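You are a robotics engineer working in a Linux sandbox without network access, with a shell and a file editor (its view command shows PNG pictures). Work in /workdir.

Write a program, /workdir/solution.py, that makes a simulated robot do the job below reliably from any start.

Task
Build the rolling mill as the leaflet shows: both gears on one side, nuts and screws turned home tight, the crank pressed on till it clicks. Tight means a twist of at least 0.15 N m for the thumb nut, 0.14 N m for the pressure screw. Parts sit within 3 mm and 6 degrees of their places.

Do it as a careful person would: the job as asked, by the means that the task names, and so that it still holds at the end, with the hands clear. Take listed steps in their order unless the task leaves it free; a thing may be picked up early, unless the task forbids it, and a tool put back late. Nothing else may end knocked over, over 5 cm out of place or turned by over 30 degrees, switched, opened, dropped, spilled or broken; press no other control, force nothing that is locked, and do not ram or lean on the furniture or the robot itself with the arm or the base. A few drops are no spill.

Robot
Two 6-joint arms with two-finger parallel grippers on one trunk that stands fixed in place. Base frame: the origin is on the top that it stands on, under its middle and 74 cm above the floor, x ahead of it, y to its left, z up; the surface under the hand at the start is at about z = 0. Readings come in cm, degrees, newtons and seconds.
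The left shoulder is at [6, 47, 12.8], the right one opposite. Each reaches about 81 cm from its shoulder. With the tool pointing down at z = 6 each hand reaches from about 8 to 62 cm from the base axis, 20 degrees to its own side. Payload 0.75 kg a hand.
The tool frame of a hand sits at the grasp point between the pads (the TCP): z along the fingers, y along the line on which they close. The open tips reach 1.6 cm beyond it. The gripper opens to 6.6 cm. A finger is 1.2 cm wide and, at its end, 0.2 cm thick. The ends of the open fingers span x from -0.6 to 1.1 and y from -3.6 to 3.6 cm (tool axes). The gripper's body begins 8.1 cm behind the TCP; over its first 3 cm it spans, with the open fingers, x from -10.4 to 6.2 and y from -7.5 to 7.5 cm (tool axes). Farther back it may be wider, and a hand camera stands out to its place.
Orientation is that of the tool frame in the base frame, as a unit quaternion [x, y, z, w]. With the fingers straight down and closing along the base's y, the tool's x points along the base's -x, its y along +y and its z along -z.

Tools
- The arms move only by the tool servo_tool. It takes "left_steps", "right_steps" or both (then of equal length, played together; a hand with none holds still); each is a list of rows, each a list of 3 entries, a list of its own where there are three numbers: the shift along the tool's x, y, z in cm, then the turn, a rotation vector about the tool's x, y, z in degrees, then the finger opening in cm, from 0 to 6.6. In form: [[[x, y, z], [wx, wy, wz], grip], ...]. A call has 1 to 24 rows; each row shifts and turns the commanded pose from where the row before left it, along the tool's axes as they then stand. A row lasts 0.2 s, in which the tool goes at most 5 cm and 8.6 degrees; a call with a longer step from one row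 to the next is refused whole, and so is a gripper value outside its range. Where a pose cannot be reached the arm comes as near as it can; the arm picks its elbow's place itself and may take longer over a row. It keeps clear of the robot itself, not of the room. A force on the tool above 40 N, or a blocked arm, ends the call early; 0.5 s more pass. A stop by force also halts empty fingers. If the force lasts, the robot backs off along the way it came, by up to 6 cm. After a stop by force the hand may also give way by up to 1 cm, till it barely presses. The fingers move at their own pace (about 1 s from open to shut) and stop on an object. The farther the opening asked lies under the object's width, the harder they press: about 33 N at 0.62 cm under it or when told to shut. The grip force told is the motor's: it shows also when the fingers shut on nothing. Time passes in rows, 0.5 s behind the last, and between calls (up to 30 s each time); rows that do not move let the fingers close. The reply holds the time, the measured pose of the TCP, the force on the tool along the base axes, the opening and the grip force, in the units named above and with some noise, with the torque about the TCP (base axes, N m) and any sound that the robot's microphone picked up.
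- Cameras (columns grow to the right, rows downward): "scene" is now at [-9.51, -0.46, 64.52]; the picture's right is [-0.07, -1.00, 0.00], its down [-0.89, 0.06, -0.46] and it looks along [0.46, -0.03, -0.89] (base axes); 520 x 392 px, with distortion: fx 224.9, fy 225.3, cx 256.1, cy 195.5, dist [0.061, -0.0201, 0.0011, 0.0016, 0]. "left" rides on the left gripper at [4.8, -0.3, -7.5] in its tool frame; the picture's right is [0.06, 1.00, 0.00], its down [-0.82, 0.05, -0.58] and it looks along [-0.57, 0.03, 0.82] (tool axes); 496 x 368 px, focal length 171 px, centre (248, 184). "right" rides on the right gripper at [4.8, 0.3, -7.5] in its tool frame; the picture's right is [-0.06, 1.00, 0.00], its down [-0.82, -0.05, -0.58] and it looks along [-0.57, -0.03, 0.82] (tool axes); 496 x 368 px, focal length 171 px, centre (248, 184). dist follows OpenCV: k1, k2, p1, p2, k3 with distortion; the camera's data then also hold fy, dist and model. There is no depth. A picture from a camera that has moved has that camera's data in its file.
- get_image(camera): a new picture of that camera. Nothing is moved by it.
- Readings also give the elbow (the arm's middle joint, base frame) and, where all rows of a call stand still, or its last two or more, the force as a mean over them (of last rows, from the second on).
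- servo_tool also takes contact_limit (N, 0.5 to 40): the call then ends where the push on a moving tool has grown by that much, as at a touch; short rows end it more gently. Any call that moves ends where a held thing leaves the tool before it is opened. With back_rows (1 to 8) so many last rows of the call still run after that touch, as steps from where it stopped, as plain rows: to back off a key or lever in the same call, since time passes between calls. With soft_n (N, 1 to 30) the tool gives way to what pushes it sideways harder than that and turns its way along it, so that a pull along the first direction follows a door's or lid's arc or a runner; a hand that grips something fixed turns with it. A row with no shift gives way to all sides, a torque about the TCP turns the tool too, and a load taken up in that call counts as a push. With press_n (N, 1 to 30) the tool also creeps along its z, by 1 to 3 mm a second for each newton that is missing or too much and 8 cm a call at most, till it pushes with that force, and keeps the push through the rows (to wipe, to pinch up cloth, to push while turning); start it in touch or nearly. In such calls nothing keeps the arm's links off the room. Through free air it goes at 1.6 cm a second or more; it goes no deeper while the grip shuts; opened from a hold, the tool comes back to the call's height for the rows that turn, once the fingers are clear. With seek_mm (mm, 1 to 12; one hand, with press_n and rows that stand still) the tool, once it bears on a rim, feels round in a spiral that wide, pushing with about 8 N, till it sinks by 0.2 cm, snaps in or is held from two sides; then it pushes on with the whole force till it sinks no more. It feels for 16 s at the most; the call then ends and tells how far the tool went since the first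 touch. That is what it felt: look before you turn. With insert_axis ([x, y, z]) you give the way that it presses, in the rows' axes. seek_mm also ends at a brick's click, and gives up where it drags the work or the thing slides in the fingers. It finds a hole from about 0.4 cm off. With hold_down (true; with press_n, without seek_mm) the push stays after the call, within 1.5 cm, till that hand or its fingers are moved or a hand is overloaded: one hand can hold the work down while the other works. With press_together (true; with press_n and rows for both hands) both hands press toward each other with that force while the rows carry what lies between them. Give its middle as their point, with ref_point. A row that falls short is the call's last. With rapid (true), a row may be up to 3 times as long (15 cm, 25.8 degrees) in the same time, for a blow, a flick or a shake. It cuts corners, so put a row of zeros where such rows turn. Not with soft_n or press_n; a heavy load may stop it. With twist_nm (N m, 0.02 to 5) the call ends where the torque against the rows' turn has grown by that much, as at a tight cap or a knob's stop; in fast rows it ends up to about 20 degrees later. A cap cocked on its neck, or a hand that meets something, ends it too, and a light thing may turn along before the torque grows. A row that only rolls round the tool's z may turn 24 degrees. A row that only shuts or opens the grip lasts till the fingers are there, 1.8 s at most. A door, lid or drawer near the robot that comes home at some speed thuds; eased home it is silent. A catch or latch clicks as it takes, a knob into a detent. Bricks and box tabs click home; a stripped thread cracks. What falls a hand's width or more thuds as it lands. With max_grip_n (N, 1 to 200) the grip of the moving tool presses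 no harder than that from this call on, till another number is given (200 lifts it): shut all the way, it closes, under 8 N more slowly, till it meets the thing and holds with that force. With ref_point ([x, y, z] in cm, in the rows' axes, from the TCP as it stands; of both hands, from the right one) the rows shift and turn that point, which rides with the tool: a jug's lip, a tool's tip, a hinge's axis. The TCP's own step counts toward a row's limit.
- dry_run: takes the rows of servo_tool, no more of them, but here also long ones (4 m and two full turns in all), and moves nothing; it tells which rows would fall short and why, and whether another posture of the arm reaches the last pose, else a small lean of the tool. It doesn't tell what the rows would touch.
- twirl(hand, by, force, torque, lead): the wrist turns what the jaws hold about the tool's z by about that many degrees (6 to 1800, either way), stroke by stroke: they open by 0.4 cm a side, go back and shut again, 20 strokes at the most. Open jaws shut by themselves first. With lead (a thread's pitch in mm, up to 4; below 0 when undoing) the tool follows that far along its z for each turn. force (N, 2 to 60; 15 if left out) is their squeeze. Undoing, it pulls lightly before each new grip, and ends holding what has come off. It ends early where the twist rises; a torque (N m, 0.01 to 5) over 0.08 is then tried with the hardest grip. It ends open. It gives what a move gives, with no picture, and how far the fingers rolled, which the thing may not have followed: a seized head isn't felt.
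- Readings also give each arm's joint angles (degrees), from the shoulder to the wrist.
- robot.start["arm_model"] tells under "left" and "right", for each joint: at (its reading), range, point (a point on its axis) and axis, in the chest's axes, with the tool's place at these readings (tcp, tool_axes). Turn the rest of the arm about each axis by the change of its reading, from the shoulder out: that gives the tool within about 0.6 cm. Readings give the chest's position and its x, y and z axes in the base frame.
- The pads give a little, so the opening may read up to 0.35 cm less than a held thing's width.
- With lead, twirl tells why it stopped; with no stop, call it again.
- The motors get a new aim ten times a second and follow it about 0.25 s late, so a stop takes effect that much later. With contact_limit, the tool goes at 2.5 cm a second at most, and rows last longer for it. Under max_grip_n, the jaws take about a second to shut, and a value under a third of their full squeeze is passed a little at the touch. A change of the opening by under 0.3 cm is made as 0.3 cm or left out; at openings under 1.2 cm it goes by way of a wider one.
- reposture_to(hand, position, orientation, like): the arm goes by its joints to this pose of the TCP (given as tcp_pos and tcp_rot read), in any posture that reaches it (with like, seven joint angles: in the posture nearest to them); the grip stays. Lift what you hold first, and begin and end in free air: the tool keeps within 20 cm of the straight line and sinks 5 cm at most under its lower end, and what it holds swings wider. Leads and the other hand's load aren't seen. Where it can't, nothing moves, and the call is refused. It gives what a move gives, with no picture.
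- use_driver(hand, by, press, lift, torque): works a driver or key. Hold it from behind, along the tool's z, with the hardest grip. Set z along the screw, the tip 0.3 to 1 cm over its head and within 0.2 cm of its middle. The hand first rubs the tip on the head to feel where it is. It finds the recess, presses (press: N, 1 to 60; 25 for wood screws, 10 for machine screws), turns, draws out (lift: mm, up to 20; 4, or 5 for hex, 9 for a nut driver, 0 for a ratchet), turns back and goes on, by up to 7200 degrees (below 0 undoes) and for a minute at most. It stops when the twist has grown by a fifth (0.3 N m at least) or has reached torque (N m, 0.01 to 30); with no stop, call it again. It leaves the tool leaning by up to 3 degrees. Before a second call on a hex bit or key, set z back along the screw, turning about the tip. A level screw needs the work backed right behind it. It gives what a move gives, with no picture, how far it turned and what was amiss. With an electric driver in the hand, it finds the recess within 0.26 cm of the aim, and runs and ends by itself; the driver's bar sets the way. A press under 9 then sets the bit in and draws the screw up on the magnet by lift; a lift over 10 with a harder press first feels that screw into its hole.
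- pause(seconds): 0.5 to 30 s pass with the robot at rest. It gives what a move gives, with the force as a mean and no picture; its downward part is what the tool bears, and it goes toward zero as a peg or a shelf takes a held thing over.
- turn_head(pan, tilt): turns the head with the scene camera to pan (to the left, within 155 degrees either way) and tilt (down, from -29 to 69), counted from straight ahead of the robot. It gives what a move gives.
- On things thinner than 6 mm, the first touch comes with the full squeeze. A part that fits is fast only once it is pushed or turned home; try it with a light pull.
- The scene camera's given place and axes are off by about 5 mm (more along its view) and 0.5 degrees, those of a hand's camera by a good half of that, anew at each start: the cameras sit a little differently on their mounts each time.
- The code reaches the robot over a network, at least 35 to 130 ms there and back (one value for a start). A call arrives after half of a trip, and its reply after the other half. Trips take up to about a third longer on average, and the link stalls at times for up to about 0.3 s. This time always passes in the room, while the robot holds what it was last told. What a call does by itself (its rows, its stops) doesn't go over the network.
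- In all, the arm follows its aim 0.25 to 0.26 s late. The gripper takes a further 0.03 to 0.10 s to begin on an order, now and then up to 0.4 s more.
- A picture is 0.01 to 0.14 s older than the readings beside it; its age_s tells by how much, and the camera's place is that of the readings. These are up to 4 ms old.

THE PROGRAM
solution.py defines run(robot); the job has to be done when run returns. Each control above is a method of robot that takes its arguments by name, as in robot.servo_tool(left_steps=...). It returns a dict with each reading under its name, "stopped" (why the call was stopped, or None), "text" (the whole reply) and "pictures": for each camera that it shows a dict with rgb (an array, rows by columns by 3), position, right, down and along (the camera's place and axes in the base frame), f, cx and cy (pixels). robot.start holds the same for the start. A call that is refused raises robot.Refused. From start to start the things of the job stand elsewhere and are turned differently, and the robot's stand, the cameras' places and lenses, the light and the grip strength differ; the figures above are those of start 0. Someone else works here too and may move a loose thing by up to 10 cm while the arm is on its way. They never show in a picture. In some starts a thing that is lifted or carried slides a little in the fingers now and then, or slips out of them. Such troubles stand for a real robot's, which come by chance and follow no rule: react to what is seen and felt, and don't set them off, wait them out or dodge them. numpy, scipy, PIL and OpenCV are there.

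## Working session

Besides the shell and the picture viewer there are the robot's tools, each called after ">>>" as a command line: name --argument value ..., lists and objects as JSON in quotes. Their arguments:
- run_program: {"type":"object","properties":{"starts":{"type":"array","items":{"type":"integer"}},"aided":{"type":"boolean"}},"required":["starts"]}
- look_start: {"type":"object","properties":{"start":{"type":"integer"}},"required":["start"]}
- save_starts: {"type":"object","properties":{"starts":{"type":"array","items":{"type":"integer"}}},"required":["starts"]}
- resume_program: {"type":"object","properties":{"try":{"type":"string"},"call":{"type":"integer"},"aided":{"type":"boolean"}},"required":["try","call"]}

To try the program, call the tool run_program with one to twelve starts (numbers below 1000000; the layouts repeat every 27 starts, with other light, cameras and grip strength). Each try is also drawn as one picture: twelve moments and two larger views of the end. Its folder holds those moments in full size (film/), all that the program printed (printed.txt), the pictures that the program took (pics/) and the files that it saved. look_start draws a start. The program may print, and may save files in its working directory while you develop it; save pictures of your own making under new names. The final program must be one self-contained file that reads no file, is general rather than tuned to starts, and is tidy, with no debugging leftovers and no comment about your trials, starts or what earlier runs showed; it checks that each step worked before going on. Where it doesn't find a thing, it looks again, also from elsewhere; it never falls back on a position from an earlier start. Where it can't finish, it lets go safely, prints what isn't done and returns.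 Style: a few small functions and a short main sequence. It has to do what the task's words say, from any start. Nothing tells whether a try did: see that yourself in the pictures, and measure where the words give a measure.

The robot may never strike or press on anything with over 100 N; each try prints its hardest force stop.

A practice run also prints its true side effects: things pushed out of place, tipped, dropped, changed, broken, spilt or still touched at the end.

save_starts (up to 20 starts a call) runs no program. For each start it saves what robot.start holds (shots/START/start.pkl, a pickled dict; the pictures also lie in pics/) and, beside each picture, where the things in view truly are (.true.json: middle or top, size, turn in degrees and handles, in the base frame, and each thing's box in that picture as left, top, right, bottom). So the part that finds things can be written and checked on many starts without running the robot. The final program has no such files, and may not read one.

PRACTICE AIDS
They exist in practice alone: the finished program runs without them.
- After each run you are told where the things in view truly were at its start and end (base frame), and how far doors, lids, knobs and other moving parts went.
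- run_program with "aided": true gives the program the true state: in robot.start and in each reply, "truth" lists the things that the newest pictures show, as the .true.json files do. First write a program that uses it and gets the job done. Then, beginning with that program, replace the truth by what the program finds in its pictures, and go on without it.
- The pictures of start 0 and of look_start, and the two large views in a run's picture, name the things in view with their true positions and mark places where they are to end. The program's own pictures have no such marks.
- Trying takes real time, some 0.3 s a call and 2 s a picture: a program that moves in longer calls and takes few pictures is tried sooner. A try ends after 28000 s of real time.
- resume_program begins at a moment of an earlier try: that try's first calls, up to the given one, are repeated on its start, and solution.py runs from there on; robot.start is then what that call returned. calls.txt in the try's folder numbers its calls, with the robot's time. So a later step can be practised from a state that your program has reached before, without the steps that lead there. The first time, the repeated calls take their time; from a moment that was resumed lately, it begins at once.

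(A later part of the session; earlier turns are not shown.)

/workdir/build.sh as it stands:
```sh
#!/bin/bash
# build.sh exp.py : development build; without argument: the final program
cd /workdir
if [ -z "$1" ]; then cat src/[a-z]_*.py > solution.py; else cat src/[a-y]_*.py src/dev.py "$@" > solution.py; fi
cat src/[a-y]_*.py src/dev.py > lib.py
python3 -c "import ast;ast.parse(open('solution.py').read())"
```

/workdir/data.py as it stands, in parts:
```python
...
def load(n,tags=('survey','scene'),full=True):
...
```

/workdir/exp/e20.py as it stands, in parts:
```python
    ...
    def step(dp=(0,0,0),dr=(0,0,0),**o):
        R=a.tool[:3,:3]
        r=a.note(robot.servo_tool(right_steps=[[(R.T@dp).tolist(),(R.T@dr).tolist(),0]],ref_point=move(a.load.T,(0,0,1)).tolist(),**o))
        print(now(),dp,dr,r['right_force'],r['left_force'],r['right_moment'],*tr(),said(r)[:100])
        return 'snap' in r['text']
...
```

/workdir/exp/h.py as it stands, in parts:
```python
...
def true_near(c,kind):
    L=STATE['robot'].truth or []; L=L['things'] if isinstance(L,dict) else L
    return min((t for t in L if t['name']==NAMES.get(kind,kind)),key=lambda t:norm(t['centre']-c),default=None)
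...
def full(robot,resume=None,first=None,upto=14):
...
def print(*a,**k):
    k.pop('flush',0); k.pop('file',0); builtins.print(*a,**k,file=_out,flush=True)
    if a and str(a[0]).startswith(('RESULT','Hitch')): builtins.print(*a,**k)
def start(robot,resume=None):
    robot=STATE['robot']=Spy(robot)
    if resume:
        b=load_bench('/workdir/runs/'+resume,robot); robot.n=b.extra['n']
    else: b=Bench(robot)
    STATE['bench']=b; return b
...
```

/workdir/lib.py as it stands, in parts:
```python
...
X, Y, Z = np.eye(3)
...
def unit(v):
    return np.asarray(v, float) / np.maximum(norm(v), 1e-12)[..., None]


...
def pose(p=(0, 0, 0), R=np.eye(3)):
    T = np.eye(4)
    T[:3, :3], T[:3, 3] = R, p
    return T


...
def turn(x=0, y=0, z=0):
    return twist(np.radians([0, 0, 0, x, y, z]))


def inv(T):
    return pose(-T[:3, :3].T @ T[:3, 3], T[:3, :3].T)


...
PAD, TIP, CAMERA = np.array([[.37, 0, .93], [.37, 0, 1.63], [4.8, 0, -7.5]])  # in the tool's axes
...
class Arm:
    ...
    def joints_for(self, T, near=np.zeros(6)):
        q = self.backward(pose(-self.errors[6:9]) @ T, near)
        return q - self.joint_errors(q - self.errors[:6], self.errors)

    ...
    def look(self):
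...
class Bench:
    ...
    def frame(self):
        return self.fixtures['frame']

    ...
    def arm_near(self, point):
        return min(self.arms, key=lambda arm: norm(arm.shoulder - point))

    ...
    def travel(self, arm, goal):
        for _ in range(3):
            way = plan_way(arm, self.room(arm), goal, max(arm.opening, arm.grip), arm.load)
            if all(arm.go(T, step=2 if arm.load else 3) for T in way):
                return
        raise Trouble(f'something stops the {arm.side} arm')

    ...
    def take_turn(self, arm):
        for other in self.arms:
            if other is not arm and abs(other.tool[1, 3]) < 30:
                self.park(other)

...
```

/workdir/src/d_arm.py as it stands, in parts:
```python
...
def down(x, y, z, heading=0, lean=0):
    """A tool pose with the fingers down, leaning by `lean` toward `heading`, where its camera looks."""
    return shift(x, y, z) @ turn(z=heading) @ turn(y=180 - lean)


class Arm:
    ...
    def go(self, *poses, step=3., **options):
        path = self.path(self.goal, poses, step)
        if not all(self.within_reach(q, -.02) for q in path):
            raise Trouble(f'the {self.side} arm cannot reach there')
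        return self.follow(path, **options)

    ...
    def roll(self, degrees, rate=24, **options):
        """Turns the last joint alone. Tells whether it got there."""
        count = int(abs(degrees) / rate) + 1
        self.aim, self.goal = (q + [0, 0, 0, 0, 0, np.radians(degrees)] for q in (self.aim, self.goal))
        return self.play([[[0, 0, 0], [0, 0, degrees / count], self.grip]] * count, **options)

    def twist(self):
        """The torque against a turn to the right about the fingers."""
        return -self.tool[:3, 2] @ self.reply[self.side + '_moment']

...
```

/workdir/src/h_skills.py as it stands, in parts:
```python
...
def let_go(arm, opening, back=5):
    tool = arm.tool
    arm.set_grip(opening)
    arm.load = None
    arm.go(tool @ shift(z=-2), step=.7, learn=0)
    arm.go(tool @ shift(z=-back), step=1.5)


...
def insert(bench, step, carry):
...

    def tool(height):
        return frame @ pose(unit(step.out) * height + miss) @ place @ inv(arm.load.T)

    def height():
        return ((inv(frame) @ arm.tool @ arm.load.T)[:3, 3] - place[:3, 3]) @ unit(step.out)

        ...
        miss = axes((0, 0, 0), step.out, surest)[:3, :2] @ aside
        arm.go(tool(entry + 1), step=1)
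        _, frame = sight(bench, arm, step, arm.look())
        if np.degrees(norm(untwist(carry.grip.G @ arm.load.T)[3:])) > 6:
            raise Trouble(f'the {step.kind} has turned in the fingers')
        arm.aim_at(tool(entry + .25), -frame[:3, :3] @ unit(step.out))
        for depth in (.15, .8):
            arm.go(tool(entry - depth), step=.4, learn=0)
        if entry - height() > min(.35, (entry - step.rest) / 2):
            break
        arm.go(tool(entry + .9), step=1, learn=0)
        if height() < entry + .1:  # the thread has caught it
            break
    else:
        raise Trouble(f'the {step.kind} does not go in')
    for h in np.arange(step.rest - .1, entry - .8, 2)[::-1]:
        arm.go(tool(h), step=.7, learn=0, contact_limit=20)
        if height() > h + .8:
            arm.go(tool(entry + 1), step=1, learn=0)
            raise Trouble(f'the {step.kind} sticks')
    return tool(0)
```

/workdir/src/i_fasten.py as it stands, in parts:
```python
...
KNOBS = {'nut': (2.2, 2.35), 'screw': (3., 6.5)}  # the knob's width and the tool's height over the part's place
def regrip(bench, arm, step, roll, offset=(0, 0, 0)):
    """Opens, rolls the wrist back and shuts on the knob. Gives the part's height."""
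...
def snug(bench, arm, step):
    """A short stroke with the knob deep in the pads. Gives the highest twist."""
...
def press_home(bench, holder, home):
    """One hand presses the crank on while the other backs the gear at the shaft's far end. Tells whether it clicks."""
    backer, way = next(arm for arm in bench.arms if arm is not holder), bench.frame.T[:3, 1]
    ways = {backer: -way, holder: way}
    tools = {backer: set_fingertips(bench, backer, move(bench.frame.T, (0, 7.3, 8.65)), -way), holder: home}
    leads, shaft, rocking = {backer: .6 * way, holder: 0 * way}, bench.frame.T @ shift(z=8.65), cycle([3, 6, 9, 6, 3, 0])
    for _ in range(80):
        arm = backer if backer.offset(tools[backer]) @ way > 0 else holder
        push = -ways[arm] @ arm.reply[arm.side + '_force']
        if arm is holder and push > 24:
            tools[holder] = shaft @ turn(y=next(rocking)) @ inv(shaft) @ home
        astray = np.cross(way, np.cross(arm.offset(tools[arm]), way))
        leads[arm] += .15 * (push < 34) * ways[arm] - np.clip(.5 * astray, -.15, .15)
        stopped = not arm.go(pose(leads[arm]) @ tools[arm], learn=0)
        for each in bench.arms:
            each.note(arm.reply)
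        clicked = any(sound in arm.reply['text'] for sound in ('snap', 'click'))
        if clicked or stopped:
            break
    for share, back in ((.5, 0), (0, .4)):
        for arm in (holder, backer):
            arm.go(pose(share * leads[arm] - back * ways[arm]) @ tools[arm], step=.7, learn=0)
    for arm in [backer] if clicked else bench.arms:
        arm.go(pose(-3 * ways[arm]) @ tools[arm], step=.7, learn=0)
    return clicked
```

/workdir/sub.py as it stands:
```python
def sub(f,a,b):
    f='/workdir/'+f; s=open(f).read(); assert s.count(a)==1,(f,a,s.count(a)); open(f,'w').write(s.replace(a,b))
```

```bash
cd /workdir; sed -n '/checkpoint 9 /,/checkpoint 11 /p' runs/048_start25/log.txt | cut -c1-170 | grep -v "sight\|seat"
```

```text
== checkpoint 9 [523 t940 cpu172]
  examined [533 t967 cpu175] right nut [ 21.79 -15.28   1.61] up [ 0. -0.  1.] 0.69 3
  pick [533 t967 cpu176] right nut lean 10>10 cost 1.1 to [20.08 -2.34 17.5 ]
   closed [542 t983 cpu176] 2.04 lean 10 off [ 0.12 -0.03 -0.16]
   load [545 t985 cpu177] moved [-0.    0.06  0.    0.   -0.   -0.  ] est [ 21.73 -15.36   5.78] tilt 0.5 TRUE [21.7, -15.4, 5.7] 0 50.0
   picked [545 t985 cpu177] 2.04 vs plan [ 0.12  0.06  0.16  0.   -0.22 -0.  ]
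   load [549 t992 cpu177] moved [ 0.   -0.   -0.01 -0.   -0.   -0.  ] est [19.95 -2.33 19.55] tilt 0.1 TRUE [20.0, -2.3, 19.5] 0 123.0
   aimed [552 t998 cpu178] [-0.    0.01  0.12]
     push [553 t999 cpu178] [0.   0.   0.65] [ 0.09 -0.06  0.75] [1.4, 1.6, 2.0]
     push [554 t1000 cpu178] [-0.  0. -0.] [ 0.1  -0.07  0.7 ] [-0.1, -2.0, 12.6]
     push [555 t1001 cpu178] [0.  0.  1.7] [ 0.1  -0.05  1.32] [0.4, -0.4, -3.8]
   load [557 t1002 cpu178] moved [-0.08  0.01  0.01 -0.   -0.    0.  ] est [20.01 -2.41 19.12] tilt 0.4 TRUE [20.1, -2.3, 19.0] 0 121.0
   aimed [560 t1008 cpu179] [-0.02 -0.04  0.07]
     push [561 t1010 cpu179] [ 0.   -0.    0.65] [ 0.16 -0.02  0.71] [0.1, -3.6, 2.4]
     push [562 t1010 cpu179] [ 0. -0.  0.] [ 0.17 -0.01  0.7 ] [0.4, -2.7, 14.0]
     push [563 t1012 cpu179] [ 0.  -0.   1.7] [0.09 0.05 1.24] [0.6, 1.0, -2.2]
   load [565 t1012 cpu180] moved [-0.01 -0.01 -0.01 -0.   -0.    0.  ] est [19.93 -2.31 19.32] tilt 0.1 TRUE [20.0, -2.2, 19.2] 0 121.0
   aimed [569 t1020 cpu180] [-0.01 -0.01 -0.13]
     push [570 t1021 cpu180] [0.03 0.11 0.65] [0.14 0.03 0.75] [1.4, 3.3, 6.8]
     push [571 t1022 cpu180] [ 0.03  0.11 -0.  ] [0.15 0.04 0.73] [-0.4, -2.1, 13.2]
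     push [572 t1023 cpu180] [0.03 0.11 1.7 ] [ 0.08 -0.01  1.28] [-0.3, 0.7, -2.1]
   load [574 t1024 cpu181] moved [ 0.05  0.   -0.03 -0.   -0.    0.  ] est [19.97 -2.61 19.33] tilt 0.4 TRUE [20.0, -2.6, 19.2] 0 121.0
   aimed [577 t1030 cpu182] [ 0.03 -0.   -0.02]
     push [578 t1031 cpu182] [-0.03 -0.11  0.65] [ 0.09 -0.12  0.75] [1.5, 2.2, 9.3]
     push [579 t1032 cpu182] [-0.03 -0.11  0.  ] [ 0.1  -0.1   0.73] [-0.6, -0.9, 14.4]
     push [580 t1033 cpu182] [-0.03 -0.11  1.7 ] [ 0.02 -0.15  1.2 ] [0.1, -0.6, -3.0]
   load [582 t1034 cpu182] moved [-0.06 -0.    0.01 -0.   -0.   -0.  ] est [19.87 -2.34 19.32] tilt 0.1 TRUE [19.9, -2.3, 19.2] 0 120.0
   aimed [589 t1047 cpu183] [-0.02  0.02  0.06]
     push [590 t1048 cpu183] [-0.08  0.02  0.65] [-0.08  0.09  0.92] [-0.3, 1.1, 10.8]
     push [591 t1049 cpu183] [-0.08  0.02  0.  ] [-0.07  0.17  0.92] [-0.1, 1.1, 14.7]
     push [592 t1050 cpu183] [-0.08  0.02  1.7 ] [-0.12 -0.06  1.83] [-1.1, -4.7, -2.6]
   load [594 t1051 cpu183] moved [-0.02 -0.   -0.01 -0.   -0.    0.  ] est [19.88 -2.48 19.73] tilt 0.4 TRUE [19.9, -2.4, 19.6] 0 120.0
   aimed [597 t1057 cpu184] [ 0.03  0.01 -0.13]
     push [598 t1058 cpu184] [ 0.08 -0.02  0.65] [ 0.14 -0.06  0.74] [2.1, 2.5, 1.0]
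     push [599 t1059 cpu184] [ 0.08 -0.02  0.  ] [ 0.15 -0.04  0.73] [0.3, 1.0, 13.2]
     push [600 t1060 cpu184] [ 0.08 -0.02  1.7 ] [ 0.09 -0.04  1.47] [-0.5, -1.0, -2.5]
   load [602 t1061 cpu184] moved [-0.02  0.   -0.02 -0.   -0.    0.  ] est [19.95 -2.27 19.54] tilt 0.3 TRUE [20.0, -2.2, 19.4] 0 120.0
   aimed [604 t1066 cpu185] [ 0.    0.04 -0.09]
     push [605 t1066 cpu185] [0.06 0.21 0.65] [0.06 0.26 0.97] [0.1, -0.3, 9.1]
     push [606 t1067 cpu185] [0.06 0.21 0.  ] [0.08 0.34 0.91] [0.6, -0.5, 16.1]
     push [607 t1068 cpu185] [0.06 0.21 1.7 ] [0.01 0.18 1.87] [-1.3, -5.4, -2.4]
   load [609 t1069 cpu185] moved [-0.01 -0.    0.   -0.   -0.   -0.  ] est [19.81 -2.57 19.16] tilt 0.2 TRUE [19.9, -2.5, 19.0] 4 120.0
   aimed [612 t1075 cpu186] [-0.    0.   -0.02]
     push [613 t1076 cpu186] [-0.06 -0.21  0.65] [-0.04 -0.12  0.91] [0.6, 1.4, 10.7]
     push [614 t1077 cpu186] [-0.06 -0.21  0.  ] [-0.03 -0.09  0.9 ] [1.2, -0.9, 16.2]
     push [615 t1078 cpu186] [-0.06 -0.21  1.7 ] [-0.07 -0.3   1.95] [-1.2, -4.4, -2.8]
   load [617 t1079 cpu186] moved [-0.02  0.    0.01 -0.   -0.    0.  ] est [19.96 -2.16 19.52] tilt 0.3 TRUE [20.0, -2.1, 19.4] 3 120.0
   aimed [622 t1089 cpu187] [ 0.01 -0.04 -0.13]
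     push [623 t1090 cpu187] [0.09 0.34 0.65] [0.11 0.29 0.9 ] [0.4, 2.3, 5.6]
     push [624 t1090 cpu187] [ 0.09  0.34 -0.  ] [0.18 0.48 0.91] [-0.2, 0.1, 14.2]
     push [625 t1092 cpu187] [0.09 0.34 1.7 ] [0.1  0.22 2.04] [-1.4, -4.4, -3.3]
   load [627 t1092 cpu187] moved [ 0.02  0.   -0.01 -0.   -0.    0.  ] est [19.82 -2.76 19.33] tilt 0.4 TRUE [19.9, -2.7, 19.2] 4 120.0
   aimed [632 t1102 cpu188] [-0.01 -0.04  0.02]
     push [633 t1103 cpu188] [-0.09 -0.34  0.65] [-0.05 -0.34  0.94] [1.6, 5.4, 4.9]
     push [634 t1104 cpu188] [-0.09 -0.34  0.  ] [-0.04 -0.32  0.92] [1.0, 1.4, 10.3]
     push [635 t1105 cpu188] [-0.09 -0.34  1.7 ] [-0.15 -0.44  2.28] [-0.5, -4.0, -2.4]
   TROUBLE in insert [635 t1105 cpu188] the nut does not go in
   TROUBLE in assemble [635 t1105 cpu188] the nut does not go in
Hitch: the nut does not go in
== checkpoint trouble [635 t1105 cpu188]
  set aside [635 t1105 cpu188] right
   let go [638 t1113 cpu188] [ 14.55 -14.08   0.27  -1.3    0.6  165.09] [-0.1, 0.5, 1.8]
overview [643 t1120 cpu190] frame [17.48  2.06 -0.01] 0.74 fittings board [ 15.17 -23.47   2.14] 0.63 roller board [18.11 25.24 16.09] 0.60 leaflet [48.17 -1.4   1.33] 0.
   JUDGE 22.87 False 
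  examined [657 t1152 cpu197] right nut [ 18.61 -21.53   1.59] up [ 0. -0.  1.] 0.71 3
  pick [657 t1152 cpu198] right nut lean 10>10 cost 1.1 to [20.08 -2.34 17.5 ]
   closed [663 t1162 cpu198] 2.09 lean 10 off [ 0.09 -0.02 -0.04]
   load [666 t1165 cpu198] moved [-0.07  0.06  0.01  0.    0.    0.  ] est [ 18.44 -21.68   5.65] tilt 0.2 TRUE [18.4, -21.7, 5.6] 0 92.0
   picked [666 t1165 cpu198] 2.09 vs plan [-0.    0.06  0.05  0.    0.03  0.  ]
   load [670 t1171 cpu199] moved [ 0.02 -0.   -0.01 -0.   -0.    0.  ] est [19.89 -2.3  19.4 ] tilt 0.2 TRUE [19.9, -2.3, 19.4] 0 136.0
   aimed [676 t1182 cpu200] [-0.01 -0.   -0.07]
     push [677 t1183 cpu200] [0.   0.   0.65] [ 0.13 -0.06  0.69] [1.6, 0.9, 4.6]
     push [678 t1184 cpu200] [0. 0. 0.] [ 0.14 -0.04  0.67] [0.1, -0.6, 13.3]
     push [679 t1185 cpu200] [-0.   0.   1.7] [ 0.08 -0.01  1.27] [0.0, 0.1, -2.7]
   load [681 t1186 cpu200] moved [-0.05 -0.    0.01 -0.   -0.    0.  ] est [19.96 -2.45 19.03] tilt 0.3 TRUE [20.0, -2.4, 19.0] 0 131.0
   aimed [684 t1192 cpu201] [-0.01  0.02 -0.02]
     push [685 t1193 cpu201] [ 0.   -0.    0.65] [ 0.13 -0.05  0.7 ] [0.6, 0.8, 8.4]
     push [686 t1194 cpu201] [ 0. -0.  0.] [ 0.14 -0.04  0.69] [-0.5, -3.6, 14.2]
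     push [687 t1195 cpu201] [-0.  -0.   1.7] [ 0.1  -0.12  0.75] [0.7, -0.3, -15.0]
   let go [687 t1195 cpu201] [   2.7    -4.52   17.75   -0.99   -0.95 -105.01] [0.7, -0.3, -15.0]
   JUDGE 0.60 True 
   aimed [702 t1219 cpu205] [ 0.01 -0.02 -0.04]
   aimed [719 t1260 cpu208] [-0.05 -0.05  0.08]
   aimed [728 t1279 cpu209] [0.06 0.01 0.07]
   aimed [743 t1312 cpu211] [ 0.04  0.05 -0.08]
   ! [745 t1317 cpu211] servo_tool stopped in row 16 (right hand): the torque grew by the amount asked; the commanded pose is now the measured one stopped in row 16 (righ
   aimed [754 t1330 cpu212] [0.07 0.01 0.09]
   snug [764 t1338 cpu212] 0.35 33.3
   let go [764 t1338 cpu212] None [1.8, 1.9, 3.3]
   TRUE [20.1, -2.4, 17.7] off 0.00 frame ([17.5, 2.0, 8.9], -90.0, 0)
== checkpoint 10 [767 t1342 cpu212]
  examined [778 t1370 cpu219] right nut [ 32.   -12.06   0.76] up [-0. -0.  1.] 0.73 3
  pick [778 t1370 cpu224] right nut lean 20>20 cost 2.8 to [14.88  6.46 17.5 ]
   closed [784 t1384 cpu224] 2.09 lean 20 off [-0.    0.09 -0.03]
   load [787 t1386 cpu224] moved [-0.1   0.07  0.02 -0.   -0.   -0.  ] est [ 32.11 -12.08   4.56] tilt 0.1 TRUE [32.0, -12.1, 4.5] 0 31.0
   picked [787 t1386 cpu224] 2.09 vs plan [-0.1   0.07  0.05 -0.    0.22 -0.  ]
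   load [792 t1394 cpu225] moved [ 0.01  0.   -0.    0.   -0.    0.  ] est [14.82  6.38 19.43] tilt 0.3 TRUE [14.8, 6.3, 19.4] 0 104.0
   aimed [796 t1403 cpu226] [ 0.01 -0.04  0.05]
     push [797 t1404 cpu226] [-0.   -0.    0.65] [0.08 0.03 0.82] [0.8, 6.3, 0.7]
     push [798 t1405 cpu226] [-0. -0. -0.] [0.11 0.03 0.66] [1.6, 5.4, 6.1]
     push [799 t1406 cpu226] [-0.  -0.   1.7] [ 0.05 -0.24  1.01] [0.8, -3.7, -17.5]
   load [801 t1406 cpu226] moved [-0.15 -0.   -0.28 -0.   -1.34 -0.  ] est [14.82  6.25 18.47] tilt 2.2 TRUE [14.9, 6.4, 18.3] 0 94.0
   aimed [813 t1427 cpu227] [0.15 0.03 0.34]
     push [814 t1428 cpu227] [ 0.   -0.    0.65] [0.15 0.06 1.39] [-0.5, -14.0, 13.0]
     push [815 t1429 cpu227] [-0. -0. -0.] [0.16 0.08 1.38] [-0.8, -15.7, 16.2]
     push [816 t1430 cpu227] [-0.  -0.   1.7] [0.15 0.06 1.39] [-0.4, -15.8, -5.2]
   load [818 t1431 cpu228] moved [ 0.11 -0.   -0.63  0.   -2.   -0.  ] est [14.87  6.32 18.44] tilt 1.9 TRUE [14.9, 6.4, 18.3] 0 89.0
   ! [820 t1436 cpu229] servo_tool stopped in row 5 (right hand): the held thing left the tool; the commanded pose is now the measured one stopped in row 5 (right hand): 
   TROUBLE in aim_at [820 t1436 cpu229] the nut has slipped
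   TROUBLE in insert [820 t1436 cpu229] the nut has slipped
   TROUBLE in assemble [820 t1436 cpu229] the nut has slipped
Hitch: the nut has slipped
== checkpoint trouble [820 t1436 cpu229]
overview [822 t1440 cpu231] frame [17.48  2.06 -0.01] 0.74 fittings board [ 15.17 -23.47   2.14] 0.63 roller board [18.11 25.24 16.09] 0.60 leaflet [48.17 -1.4   1.33] 0.
   JUDGE 0.60 True 
   aimed [834 t1462 cpu235] [0.03 0.04 0.03]
   aimed [840 t1475 cpu235] [-0.02 -0.06 -0.13]
   aimed [847 t1491 cpu236] [0.06 0.   0.09]
   aimed [859 t1518 cpu238] [ 0.03 -0.01 -0.11]
   aimed [865 t1532 cpu239] [ 0.04  0.05 -0.1 ]
   aimed [873 t1550 cpu239] [ 0.06  0.02 -0.01]
   ! [875 t1554 cpu239] servo_tool stopped in row 16 (left hand): the torque grew by the amount asked; the commanded pose is now the measured one stopped in row 16 (left 
   aimed [881 t1563 cpu240] [ 0.06 -0.01 -0.09]
   snug [886 t1568 cpu240] 0.37 32.9
   let go [886 t1568 cpu240] None [-0.4, -3.3, 4.1]
   TRUE [14.9, 6.4, 17.7] off 0.00 frame ([17.5, 2.0, 8.9], -90.0, 0)
== checkpoint 11 [889 t1571 cpu240]
```

```bash
cd /workdir; sed -n '/checkpoint 9 /,/checkpoint 10 /p' runs/048_start26/log.txt | cut -c1-170 | grep -v "sight\|seat" | head -40; python3 t53.py 048* 046* 2>&1 | tail -30; cat t53.py
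```

```text
== checkpoint 9 [566 t987 cpu183]
  examined [574 t1016 cpu193] right nut [ 17.79 -20.97   1.59] up [ 0. -0.  1.] 0.74 3
  pick [574 t1016 cpu193] right nut lean 10>10 cost 1.1 to [20.07 -2.37 17.5 ]
   closed [581 t1030 cpu193] 2.05 lean 10 off [ 0.04 -0.05 -0.07]
   load [584 t1033 cpu193] moved [-0.12  0.06  0.01 -0.   -0.   -0.  ] est [ 17.62 -20.89   5.73] tilt 0.4 TRUE [17.7, -20.8, 5.6] 0 92.0
   picked [584 t1033 cpu193] 2.05 vs plan [-0.18  0.06  0.08 -0.    0.34 -0.  ]
   load [588 t1038 cpu194] moved [ 0.01 -0.   -0.01 -0.   -0.   -0.  ] est [20.02 -2.26 19.71] tilt 0.4 TRUE [20.1, -2.2, 19.6] 0 59.0
   aimed [594 t1050 cpu195] [-0.03 -0.03 -0.11]
     push [595 t1051 cpu195] [ 0.   -0.    0.65] [-0.04 -0.04  0.94] [-1.0, -0.4, 9.9]
     push [596 t1052 cpu195] [ 0. -0. -0.] [-0.04 -0.03  0.93] [-2.2, -5.6, 15.5]
     push [597 t1053 cpu195] [ 0.  -0.   1.7] [-0.    0.05  1.37] [0.0, -0.2, -2.4]
   load [599 t1054 cpu195] moved [ 0.09 -0.01 -0.06 -0.   -0.   -0.  ] est [20.01 -2.46 19.15] tilt 0.4 TRUE [20.1, -2.3, 18.9] 0 59.0
   aimed [601 t1058 cpu196] [0.   0.01 0.13]
     push [602 t1059 cpu196] [-0.    0.    0.65] [-0.07 -0.02  0.88] [-1.0, 0.8, 10.5]
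     push [603 t1060 cpu196] [-0.  0. -0.] [-0.06  0.    0.86] [-2.5, -3.7, 15.2]
     push [604 t1061 cpu196] [0.  0.  1.7] [-0.02  0.02  1.33] [-0.1, -1.8, -3.1]
   load [606 t1062 cpu196] moved [ 0.07  0.01 -0.04  0.   -0.    0.  ] est [20.04 -2.47 19.05] tilt 0.5 TRUE [20.2, -2.3, 18.8] 0 60.0
   aimed [614 t1077 cpu197] [-0.04  0.01 -0.11]
     push [615 t1078 cpu197] [0.03 0.11 0.65] [-0.02  0.09  0.84] [0.2, 5.3, 3.4]
     push [616 t1079 cpu197] [0.03 0.11 0.  ] [-0.01  0.1   0.83] [0.5, 1.1, 9.8]
     push [617 t1080 cpu197] [0.03 0.11 1.7 ] [0.03 0.17 1.79] [-0.3, 0.5, -2.1]
   load [619 t1081 cpu197] moved [ 0.1   0.   -0.05 -0.   -0.    0.  ] est [19.93 -2.72 19.32] tilt 0.4 TRUE [20.1, -2.6, 19.1] 0 60.0
   aimed [621 t1085 cpu198] [ 0.02  0.02 -0.11]
     push [622 t1086 cpu198] [-0.03 -0.11  0.65] [-0.02 -0.07  0.79] [0.7, 3.9, 6.9]
     push [623 t1087 cpu198] [-0.03 -0.11  0.  ] [-0.02 -0.06  0.78] [0.2, 0.5, 11.2]
     push [624 t1088 cpu198] [-0.03 -0.11  1.7 ] [-0.01 -0.08  1.37] [0.3, -0.4, -2.9]
   load [626 t1088 cpu198] moved [-0.02  0.   -0.01  0.   -0.    0.  ] est [19.9  -2.42 19.37] tilt 0.2 TRUE [20.0, -2.3, 19.2] 0 60.0
   aimed [629 t1095 cpu199] [-0.01  0.04 -0.05]
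     push [630 t1095 cpu199] [-0.08  0.02  0.65] [-0.03 -0.    0.76] [1.3, 4.6, -2.8]
     push [631 t1096 cpu199] [-0.08  0.02 -0.  ] [-0.05  0.04  0.76] [1.0, 1.6, 8.2]
     push [632 t1097 cpu199] [-0.08  0.02  1.7 ] [-0.09 -0.03  2.18] [-1.2, -1.5, -2.7]
   load [634 t1098 cpu199] moved [ 0.03 -0.01 -0.02 -0.   -0.    0.  ] est [20.14 -2.55 20.02] tilt 0.7 TRUE [20.2, -2.5, 19.9] 0 60.0
   aimed [643 t1115 cpu200] [ 0.04 -0.05 -0.02]
     push [644 t1116 cpu200] [ 0.08 -0.02  0.65] [0.16 0.05 0.98] [-0.6, -1.3, 9.5]
     push [645 t1116 cpu200] [ 0.08 -0.02 -0.  ] [0.18 0.17 0.92] [0.0, -1.8, 16.4]
     push [646 t1118 cpu200] [ 0.08 -0.02  1.7 ] [-0.01 -0.02  1.52] [-1.3, -4.1, -3.8]
   load [648 t1118 cpu200] moved [ 0.1   0.01 -0.04 -0.   -0.    0.  ] est [20.1  -2.28 19.18] tilt 0.5 TRUE [20.2, -2.3, 19.1] 2 60.0
   aimed [650 t1123 cpu201] [ 0.03 -0.01  0.03]
     push [651 t1124 cpu201] [0.06 0.21 0.65] [0.04 0.15 0.72] [2.3, 5.5, 3.6]
     push [652 t1125 cpu201] [0.06 0.21 0.  ] [0.03 0.18 0.72] [1.7, 3.7, 8.3]
046_start12 be1 be1 dr1 be1 be3 to1 bl1 bl1 br2 nu2r10 nu1l30 sc1l50 sc1l50
046_start16 be1 be2 dr1 be1 be2 to1 bl1 bl1 br1 nu3r10 nu1r20 sc2r20 sc2r20 cr2
046_start19 be1 be1 dr1 be1 be1 to1 bl1 bl1 br1 nu1r0 nu1l20 sc1r20 sc1r20 cr1
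046_start20 be1 be1 dr1 be1 be1 to1 bl1 bl1 br1 nu1r0 nu1r20 sc2r20 sc1r20 cr1
046_start21 be1 be1 dr1 be2 be1 to1 bl1 bl1 br1 nu10Xr0 nu2r10 nu3Xr40 nu1l10 sc1r20 sc1r20 cr1
046_start23 be1 be1 dr1 be1 be1 to1 bl3 bl1 br2 nu1r0 nu2Xr40 nu1Xl10 nu3Xl0 nu1l0 sc1r40 sc1r50 cr1X cr1
046_start24 be1 be1 dr1 be1 be1 to1 bl1 bl1 br1 nu4r0 nu7Xr40 nu1l10 sc1r50 sc1r50 cr1
046_start9/ be1 be1 dr1 be1 be1 to1 bl1 bl1 br1 nu1r0 nu4r20 sc5r60 sc1l50 cr1
048_start10 be1 be1 dr1 be1 be1 to1 bl1 bl1 br4 nu1r0 nu1l0 sc2r20 sc1r50 cr1
048_start14 be1 be1 dr1 be1 be1 to1 bl2 bl1 br1 nu2r10 nu1l0 sc1r40 sc1r60 cr1
048_start18 be1 be1 dr1 be1 be1 to1 bl1 bl1 bl1 br1 nu1r10 nu4l0 sc2l40 sc2r50 cr1
048_start22 be8 be1 dr1 be1 be1 to1 bl1 bl1 br1 nu2r10 nu1r20 sc6r20 sc6r20 cr2
048_start25 be1 be1 dr1 be1 be1 to1 bl1 bl1 br1 nu10Xr10 nu2r10 nu2Xr20 sc1r20 sc1r50 cr1
048_start26 be1 be1 dr1 be1 be1 to1 bl1 bl1 br1 nu10Xr10 nu1r0 nu9r20 sc2r50 sc4l40 cr1
048_start30 be1 be1 dr1 be1 be1 to1 bl1 bl1 br1 nu1r10 nu1r20 sc1r20 sc2r50 cr1
048_start34 be1 be1 dr1 be1 be2 to1 bl1 bl1 br1 nu1r0 nu1l0 sc1r20 sc1r50 cr1
bearing [('1', 58), ('2', 4), ('3', 1), ('8', 1)]
drive roller [('1', 16)]
top roller [('1', 16)]
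block [('1', 31), ('2', 1), ('3', 1)]
bridge [('1', 13), ('2', 2), ('4', 1)]
nut [('1', 21), ('10X', 3), ('1X', 1), ('2', 5), ('2X', 2), ('3', 1), ('3X', 2), ('4', 3), ('7X', 1), ('9', 1)]
screw [('1', 20), ('2', 8), ('4', 1), ('5', 1), ('6', 2)]
crank [('1', 13), ('1X', 1), ('2', 2)]
import re,glob,sys,collections
S=collections.defaultdict(list)
for f in sorted(sum([glob.glob(f'runs/{r}_start*/log.txt') for r in sys.argv[1:]],[])):
    kind=None;n=0;out=[]
    for l in open(f):
        m=re.match(r'  pick \[.*?\] (\w+) (.*) lean (\d+)>(\d+)',l)
        if m: kind=m[2];n=0;side=m[1][0]; ln=m[4]
        if l.startswith('   aimed') and kind: n+=1
        if kind and (l.startswith('   let go') or l.startswith('Hitch') or 'press [' in l):
            if n: s=f"{n}{'X' if l.startswith('Hitch') else ''}"; S[kind].append(s); out.append(kind[:2]+s+(side+ln if kind in('nut','screw') else ''))
            kind=None
    print(f[5:16],*out)
for k,v in S.items(): print(k,sorted(collections.Counter(v).items()))
```

```bash
cd /workdir; cat > t64.py <<'EOF'
import re,glob,sys,numpy as np
np.set_printoptions(suppress=True,precision=2,linewidth=200)
R=[]
for f in sorted(sum([glob.glob(f'runs/{r}_start*/log.txt') for r in sys.argv[1:]],[])):
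    kind=None;prev=None
    for l in open(f):
        m=re.match(r'  pick \[.*?\] (\w+) (.*) lean (\d+)>(\d+)',l)
        if m: kind=m[2]; ln=m[4]
        m=re.match(r'\s+push \[(\d+).*?\] \[(.*?)\] \[(.*?)\] \[(.*?)\]',l)
        if m and kind=='nut':
            c,a,F=np.array(m[2].split(),float),np.array(m[3].split(),float),np.array(m[4].split(','),float)
            if abs(c[2]-1.7)<.01: R.append((F[2],a[2],prev[0][2],prev[1][2],f[5:16],m[1],ln))
            prev=a,F
for r in sorted(R)[:22]: print(r)
A=np.array([r[:2] for r in R]); print(len(A),np.percentile(A,[10,20,50,80,100],axis=0)); print(np.sort(A[:,1])[:30])
EOF
python3 t64.py 038 046 048 | sed 's/np.float64//g'
```

```text
((-20.4), (0.73), (0.69), (5.8), '046_start9/', '751', '20')
((-20.1), (0.69), (0.66), (7.5), '038_start5/', '803', '20')
((-17.5), (0.72), (0.7), (13.4), '048_start14', '653', '10')
((-17.5), (1.01), (0.66), (6.1), '048_start25', '799', '20')
((-15.0), (0.75), (0.69), (14.2), '048_start25', '687', '10')
((-6.8), (1.11), (1.11), (14.6), '046_start21', '693', '0')
((-5.2), (1.39), (1.38), (16.2), '048_start25', '816', '20')
((-4.7), (1.43), (0.69), (11.4), '046_start24', '848', '40')
((-4.3), (1.06), (0.66), (13.9), '046_start12', '742', '10')
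((-4.3), (2.06), (0.83), (8.4), '046_start21', '760', '0')
((-4.1), (1.37), (0.95), (12.1), '046_start24', '899', '40')
((-4.0), (1.13), (0.67), (13.9), '046_start16', '733', '10')
((-4.0), (2.31), (1.01), (12.8), '046_start23', '884', '40')
((-3.9), (1.48), (0.67), (7.9), '046_start24', '703', '0')
((-3.9), (2.53), (1.0), (6.8), '048_start26', '900', '20')
((-3.8), (1.25), (1.02), (12.2), '046_start24', '869', '40')
((-3.8), (1.32), (0.7), (12.6), '048_start25', '555', '10')
((-3.8), (1.52), (0.92), (16.4), '048_start26', '646', '10')
((-3.8), (2.29), (1.03), (9.5), '038_start8/', '861', '20')
((-3.6), (1.24), (0.68), (14.3), '048_start14', '646', '10')
((-3.6), (1.37), (0.67), (10.7), '046_start24', '723', '0')
((-3.6), (1.41), (0.73), (8.9), '046_start9/', '739', '20')
84 [[-4.3   1.05]
 [-3.8   1.24]
 [-3.1   1.49]
 [-2.56  1.95]
 [-1.5   2.53]]
[0.69 0.72 0.73 0.75 0.95 0.97 1.01 1.01 1.04 1.06 1.11 1.12 1.13 1.15 1.2  1.22 1.23 1.24 1.24 1.25 1.27 1.27 1.28 1.32 1.33 1.33 1.34 1.35 1.36 1.37]
```

```bash
cd /workdir; cat > ed.py <<'EOF'
from sub import sub
f='src/h_skills.py'
sub(f,"""    def tool(height):
        return frame @ pose(unit(step.out) * height + miss) @ place @ inv(arm.load.T)
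""","""    def tool(height, spin=0):
        return frame @ pose(unit(step.out) * height + miss) @ place @ turn(z=-spin) @ inv(arm.load.T)
""")
sub(f,"""        if entry - height() > min(.35, (entry - step.rest) / 2):
            break
        arm.go(tool(entry + .9), step=1, learn=0)
        if height() < entry + .1:  # the thread has caught it
            break
""","""        if entry - height() > .35:
            break
        spin = 20 if step.kind == 'nut' else 0  # a nut goes no deeper till its thread takes, which a light pull tells
        for h in (entry - .8, entry + .9):
            arm.go(tool(h, spin), step=1, learn=0)
        if arm.push(Z) > 10:
            break
""")
sub('src/d_arm.py',"""    def twist(self):
""","""    def push(self, way):
        return -way @ self.reply[self.side + '_force']

    def twist(self):
""")
sub('src/i_fasten.py',"push = -ways[arm] @ arm.reply[arm.side + '_force']","push = arm.push(ways[arm])")
EOF
python3 ed.py; cat > exp/e25.py <<'EOF'
_sh=screw_home
def screw_home(bench,step):
    (width, up), place = KNOBS[step.kind], (bench.frame.T @ step.place)[:3, 3]
    arm = bench.arm_near(place)
    arm.grip = width + 1.6
    bench.take_turn(arm)
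    bench.travel(arm, down(*place + (up + 3) * Z, -arm.sign * 60))
    regrip(bench, arm, step, -165); arm.roll(330, 14, twist_nm=.15)
    print('RESULT loose',step.kind,snug(bench,arm,step),snug(bench,arm,step))
    let_go(arm, width + 1.6)
    _sh(bench,step)
def run(robot):
    t=robot.start['t']
    full(robot,'048_start25/c523.pkl' if t<960 else '048_start26/c566.pkl',upto=12)
EOF
./build.sh exp/h.py exp/e25.py; sed -n '521,525p' runs/048_start25/calls.txt | cut -c1-150
```

```text
521 935.9 s get_image
522 939.6 s servo_tool
523 939.7 s get_image
524 946.6 s servo_tool
525 949.9 s servo_tool
```

>>> resume_program --try "048_start25" --call 523 --aided true

```text
start 25: the program ran to its end; ended at 1601 s after 408 calls; force stops 0; side effects: none; picture: runs/049_start25/film.png
truly, at the start (base frame, cm): bronze bearing middle [5.5, -17.2, 2.5], turned -88.0 degrees; bronze bearing middle [5.8, -24.0, 2.5], turned -88.0 degrees; bronze bearing middle [5.8, -31.8, 2.5], turned -154.0 degrees; bronze bearing middle [11.9, -13.9, 2.5], turned 3.0 degrees; pressure block middle [12.6, -23.8, 1.9], turned -88.0 degrees; pressure block middle [12.4, -33.5, 1.9], turned 102.0 degrees; drive roller middle [10.1, 22.7, 2.9], turned -57.0 degrees; top roller middle [16.1, 25.5, 2.9], turned -59.0 degrees; mill bridge middle [23.0, 34.3, 1.7], turned 120.0 degrees; thumb nut middle [21.8, -15.3, 1.5], turned 51.0 degrees; pressure screw middle [25.9, -14.4, 1.9], turned 152.0 degrees; thumb nut middle [18.6, -21.5, 1.5], turned 92.0 degrees; pressure screw middle [24.8, -22.5, 3.8], turned 92.0 degrees; mill crank middle [22.5, -29.6, 2.0], turned 2.0 degrees; fittings board middle [15.3, -23.6, 1.5], turned -88.0 degrees; roller board middle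 [18.2, 25.4, 1.6], turned -74.0 degrees
truly, at the end (base frame, cm): bronze bearing middle [17.5, -2.4, 8.7], turned -90.0 degrees; bronze bearing middle [17.5, -2.4, 12.2], turned -91.0 degrees; pressure block middle [17.5, -2.4, 14.0], turned -90.0 degrees; pressure block middle [17.5, 6.4, 14.0], turned 90.0 degrees; drive roller middle [17.5, 1.8, 8.6], turned -81.0 degrees; top roller middle [17.5, 2.8, 12.0], turned -82.0 degrees; mill bridge middle [17.4, 1.9, 16.5], turned 90.0 degrees; pressure screw middle [25.9, -14.7, 1.9], turned -171.0 degrees; thumb nut middle [14.9, 6.4, 17.7], turned 144.0 degrees; pressure screw middle [17.4, -2.5, 18.1], turned 151.0 degrees; mill crank middle [22.5, -29.7, 2.0], turned 2.0 degrees; roller board middle [18.2, 25.4, 1.6], turned -74.0 degrees; fittings board middle [15.3, -23.7, 1.5], turned -88.0 degrees; mill frame middle [17.5, 2.0, 8.9], turned -90.0 degrees; rolling mill leaflet middle [47.9, -1.5, 13.3], turned -89.0 degrees
RESULT loose nut 0.04965326834131699 0.10979006797840013
RESULT loose nut 0.06077927436427527 0.058452419123047585
RESULT loose screw 0.0917492305564674 0.10191185467111766
RESULT [931 t1601 cpu51] nu nu sc 179 MB
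```

```bash
cd /workdir; cut -c1-170 runs/049_start25/log.txt | grep -v "sight\|seat\|aimed" | head -70; grep -h "snug" runs/04[68]*/log.txt | awk '{print $5, $6}' | sort -n | head -30 | tr '\n' ';'
```

```text
  examined [533 t965 cpu4] right nut [ 21.78 -15.3    1.59] up [ 0. -0.  1.] 0.67 3
  pick [533 t965 cpu4] right nut lean 10>10 cost 1.1 to [20.08 -2.34 17.5 ]
   closed [542 t980 cpu5] 2.09 lean 10 off [ 0.02  0.   -0.14]
   load [545 t982 cpu5] moved [ 0.03 -0.06 -0.   -0.    0.   -0.  ] est [ 21.7  -15.36   5.83] tilt 0.6 TRUE [21.7, -15.4, 5.7] 1 51.0
   picked [545 t982 cpu5] 2.09 vs plan [-0.   -0.06  0.14 -0.    0.25 -0.  ]
   load [549 t988 cpu5] moved [-0.01  0.01 -0.01  0.    0.    0.  ] est [19.86 -2.34 19.58] tilt 0.2 TRUE [19.9, -2.3, 19.5] 0 109.0
     push [554 t996 cpu6] [0.   0.   0.65] [ 0.16 -0.    0.69] [1.6, 2.3, 4.5]
     push [555 t998 cpu6] [-0. -0. -0.] [0.17 0.02 0.68] [-0.3, -3.2, 13.7]
     push [556 t999 cpu6] [ 0.  0. -0.] [0.13 0.   0.66] [-1.6, -8.5, 5.1]
     push [557 t1000 cpu6] [0.  0.  1.7] [ 0.09 -0.05  0.74] [1.2, -1.4, -19.7]
   let go [557 t1000 cpu6] [ 2.69 -4.45 17.74 -0.73  0.76 55.11] [1.2, -1.4, -19.7]
   JUDGE 0.60 True 
   snug [590 t1046 cpu10] 0.05 32.5
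   snug [607 t1064 cpu11] 0.11 32.9
RESULT loose nut 0.04965326834131699 0.10979006797840013
   let go [607 t1064 cpu11] None [-1.2, -3.2, -0.1]
   ! [650 t1156 cpu17] servo_tool stopped in row 11 (right hand): the torque grew by the amount asked; the commanded pose is now the measured one stopped in row 11 (right
   snug [660 t1167 cpu18] 0.37 32.8
   let go [660 t1167 cpu18] None [0.6, 0.0, -0.4]
   TRUE [20.1, -2.4, 17.7] off 0.00 frame ([17.5, 2.0, 8.9], -90.0, 0)
== checkpoint 10 [663 t1170 cpu18]
  examined [671 t1188 cpu20] right nut [ 18.61 -21.56   1.57] up [ 0. -0.  1.] 0.68 3
  pick [671 t1188 cpu22] right nut lean 20>20 cost 2.8 to [14.88  6.46 17.5 ]
   closed [677 t1198 cpu23] 2.09 lean 20 off [ 0.08 -0.06  0.02]
   load [680 t1201 cpu23] moved [ 0.03 -0.07  0.02 -0.    0.    0.  ] est [ 18.62 -21.6    5.66] tilt 0.7 TRUE [18.6, -21.6, 5.5] 1 92.0
   picked [680 t1201 cpu23] 2.09 vs plan [-0.05 -0.07  0.   -0.    0.2   0.  ]
   load [684 t1208 cpu23] moved [-0.02  0.01 -0.01  0.    0.    0.  ] est [14.67  6.56 19.25] tilt 0.2 TRUE [14.7, 6.6, 19.2] 0 166.0
     push [691 t1221 cpu24] [0.   0.   0.65] [-0.02  0.05  0.89] [-1.1, -1.4, 0.1]
     push [692 t1222 cpu24] [0. 0. 0.] [0.12 0.01 0.7 ] [0.4, -0.4, 10.5]
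     push [693 t1223 cpu24] [-0. -0.  0.] [0.11 0.   0.67] [-1.0, -8.0, 1.7]
     push [694 t1224 cpu24] [-0.   0.   1.7] [ 0.1  -0.01  0.68] [0.3, -4.7, -14.0]
   let go [694 t1224 cpu24] [-2.5   4.39 17.68 -0.63  0.52 54.87] [0.3, -4.7, -14.0]
   JUDGE 0.60 True 
   snug [728 t1275 cpu29] 0.061 33.1
   snug [742 t1288 cpu30] 0.058 33.3
RESULT loose nut 0.06077927436427527 0.058452419123047585
   let go [742 t1288 cpu30] None [0.4, -2.4, -1.2]
   ! [786 t1378 cpu35] servo_tool stopped in row 12 (left hand): the torque grew by the amount asked; the commanded pose is now the measured one stopped in row 12 (left h
   snug [799 t1395 cpu36] 0.349 33.4
   let go [799 t1395 cpu36] None [-0.4, -3.5, 1.3]
   TRUE [14.9, 6.4, 17.7] off 0.00 frame ([17.5, 2.0, 8.9], -90.0, 0)
== checkpoint 11 [802 t1398 cpu36]
  examined [810 t1417 cpu38] right screw [ 24.77 -22.49   3.83] up [ 0. -0.  1.] 0.48 3
  pick [810 t1417 cpu38] right screw lean 20>20 cost 1.1 to [17.48 -2.34 15.7 ]
   closed [816 t1427 cpu38] 2.86 lean 20 off [ 0.01 -0.11 -0.16]
   load [819 t1429 cpu38] moved [-0.07 -0.03 -0.01 -0.98  0.16  0.01] est [ 24.73 -22.47   7.88] tilt 1.1 TRUE [24.7, -22.5, 7.8] 2 92.0
   picked [819 t1429 cpu38] 2.86 vs plan [-0.1  -0.03  0.16 -0.98  0.31  0.01]
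   load [824 t1438 cpu39] moved [ 0.04 -0.04  0.   -0.36 -0.28 -0.06] est [17.49 -2.53 21.41] tilt 0.1 TRUE [17.5, -2.6, 21.4] 0 150.0
     push [829 t1447 cpu39] [-0.   -0.    2.25] [-0.02 -0.02  2.11] [-0.1, 4.9, 1.6]
     push [830 t1448 cpu39] [ 0.  -0.   1.6] [-0.02 -0.01  1.55] [1.1, 3.0, 1.6]
     push [831 t1449 cpu39] [0.  0.  0.6] [0.03 0.08 0.67] [0.4, 2.0, 5.1]
   let go [831 t1449 cpu39] [   0.03   -4.32   15.67    0.08    0.28 -104.59] [0.4, 2.0, 5.1]
   JUDGE 0.62 True 
   snug [864 t1494 cpu45] 0.092 32.9
   snug [878 t1507 cpu46] 0.102 33.3
RESULT loose screw 0.0917492305564674 0.10191185467111766
   let go [878 t1507 cpu46] None [0.9, 6.8, 1.2]
   ! [912 t1574 cpu50] servo_tool stopped in row 7 (right hand): the torque grew by the amount asked; the commanded pose is now the measured one stopped in row 7 (right h
   snug [927 t1594 cpu51] 0.45 32.7
   let go [927 t1594 cpu51] None [2.2, 6.2, 0.0]
   TRUE [17.4, -2.5, 18.1] off 0.17 frame ([17.5, 2.0, 8.9], -90.0, 0)
== checkpoint 12 [930 t1598 cpu51]
RESULT [931 t1601 cpu51] nu nu sc 179 MB
0.251 30.2;0.26 29.8;0.26 32.2;0.26 33.3;0.27 29.4;0.271 33.0;0.278 31.5;0.289 31.1;0.29 32.1;0.29 33.2;0.29 33.7;0.299 33.2;0.3 32.9;0.301 32.8;0.308 33.1;0.31 29.8;0.31 32.7;0.311 31.4;0.32 30.4;0.32 32.6;0.322 32.5;0.325 33.0;0.327 33.0;0.33 32.8;0.33 33.1;0.331 31.2;0.331 33.0;0.331 33.3;0.333 32.3;0.339 32.7;
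```

```bash
cd /workdir; cat > ed.py <<'EOF'
from sub import sub
f='src/h_skills.py'
sub(f,"if arm.push(Z) > 10:","if arm.push(Z) > 10 or height() < entry:")
EOF
python3 ed.py; cat > exp/e25.py <<'EOF'
_sh=screw_home
def probe(bench,arm,step,sign,n):
    across = bench.frame.T @ down(*step.place[:3, 3], heading=12)
    regrip(bench, arm, step, np.degrees(arm.joints_for(across)[5]), (-PAD[0], 0, .35))
    T=[arm.twist()]; Q=[arm.q[5]]; Y=[]
    for k in range(n):
        arm.roll(2.5*sign); T.append(arm.twist()); Q.append(arm.q[5])
        if k%3==2: arm.look(); Y.append(true_near(arm.tool[:3,3]-Z*(1.6 if step.kind=='nut' else 3.4),step.kind)['yaw'])
    print('RESULT',step.kind,sign,np.array(T),np.degrees(np.array(Q)-Q[0]).round(),Y)
def screw_home(bench,step):
    _sh(bench,step)
    (width, up), place = KNOBS[step.kind], (bench.frame.T @ step.place)[:3, 3]
    arm = bench.arm_near(place)
    bench.travel(arm, down(*place + (up + 3) * Z, -arm.sign * 60))
    probe(bench,arm,step,-1,18); probe(bench,arm,step,1,24); probe(bench,arm,step,1,12); probe(bench,arm,step,-1,18); probe(bench,arm,step,1,24)
    let_go(arm, width + 1.6)
def run(robot):
    t=robot.start['t']
    full(robot,'048_start25/c523.pkl' if t<960 else '048_start26/c566.pkl',upto=12)
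EOF
./build.sh exp/h.py exp/e25.py
```

```text
(no output)
```

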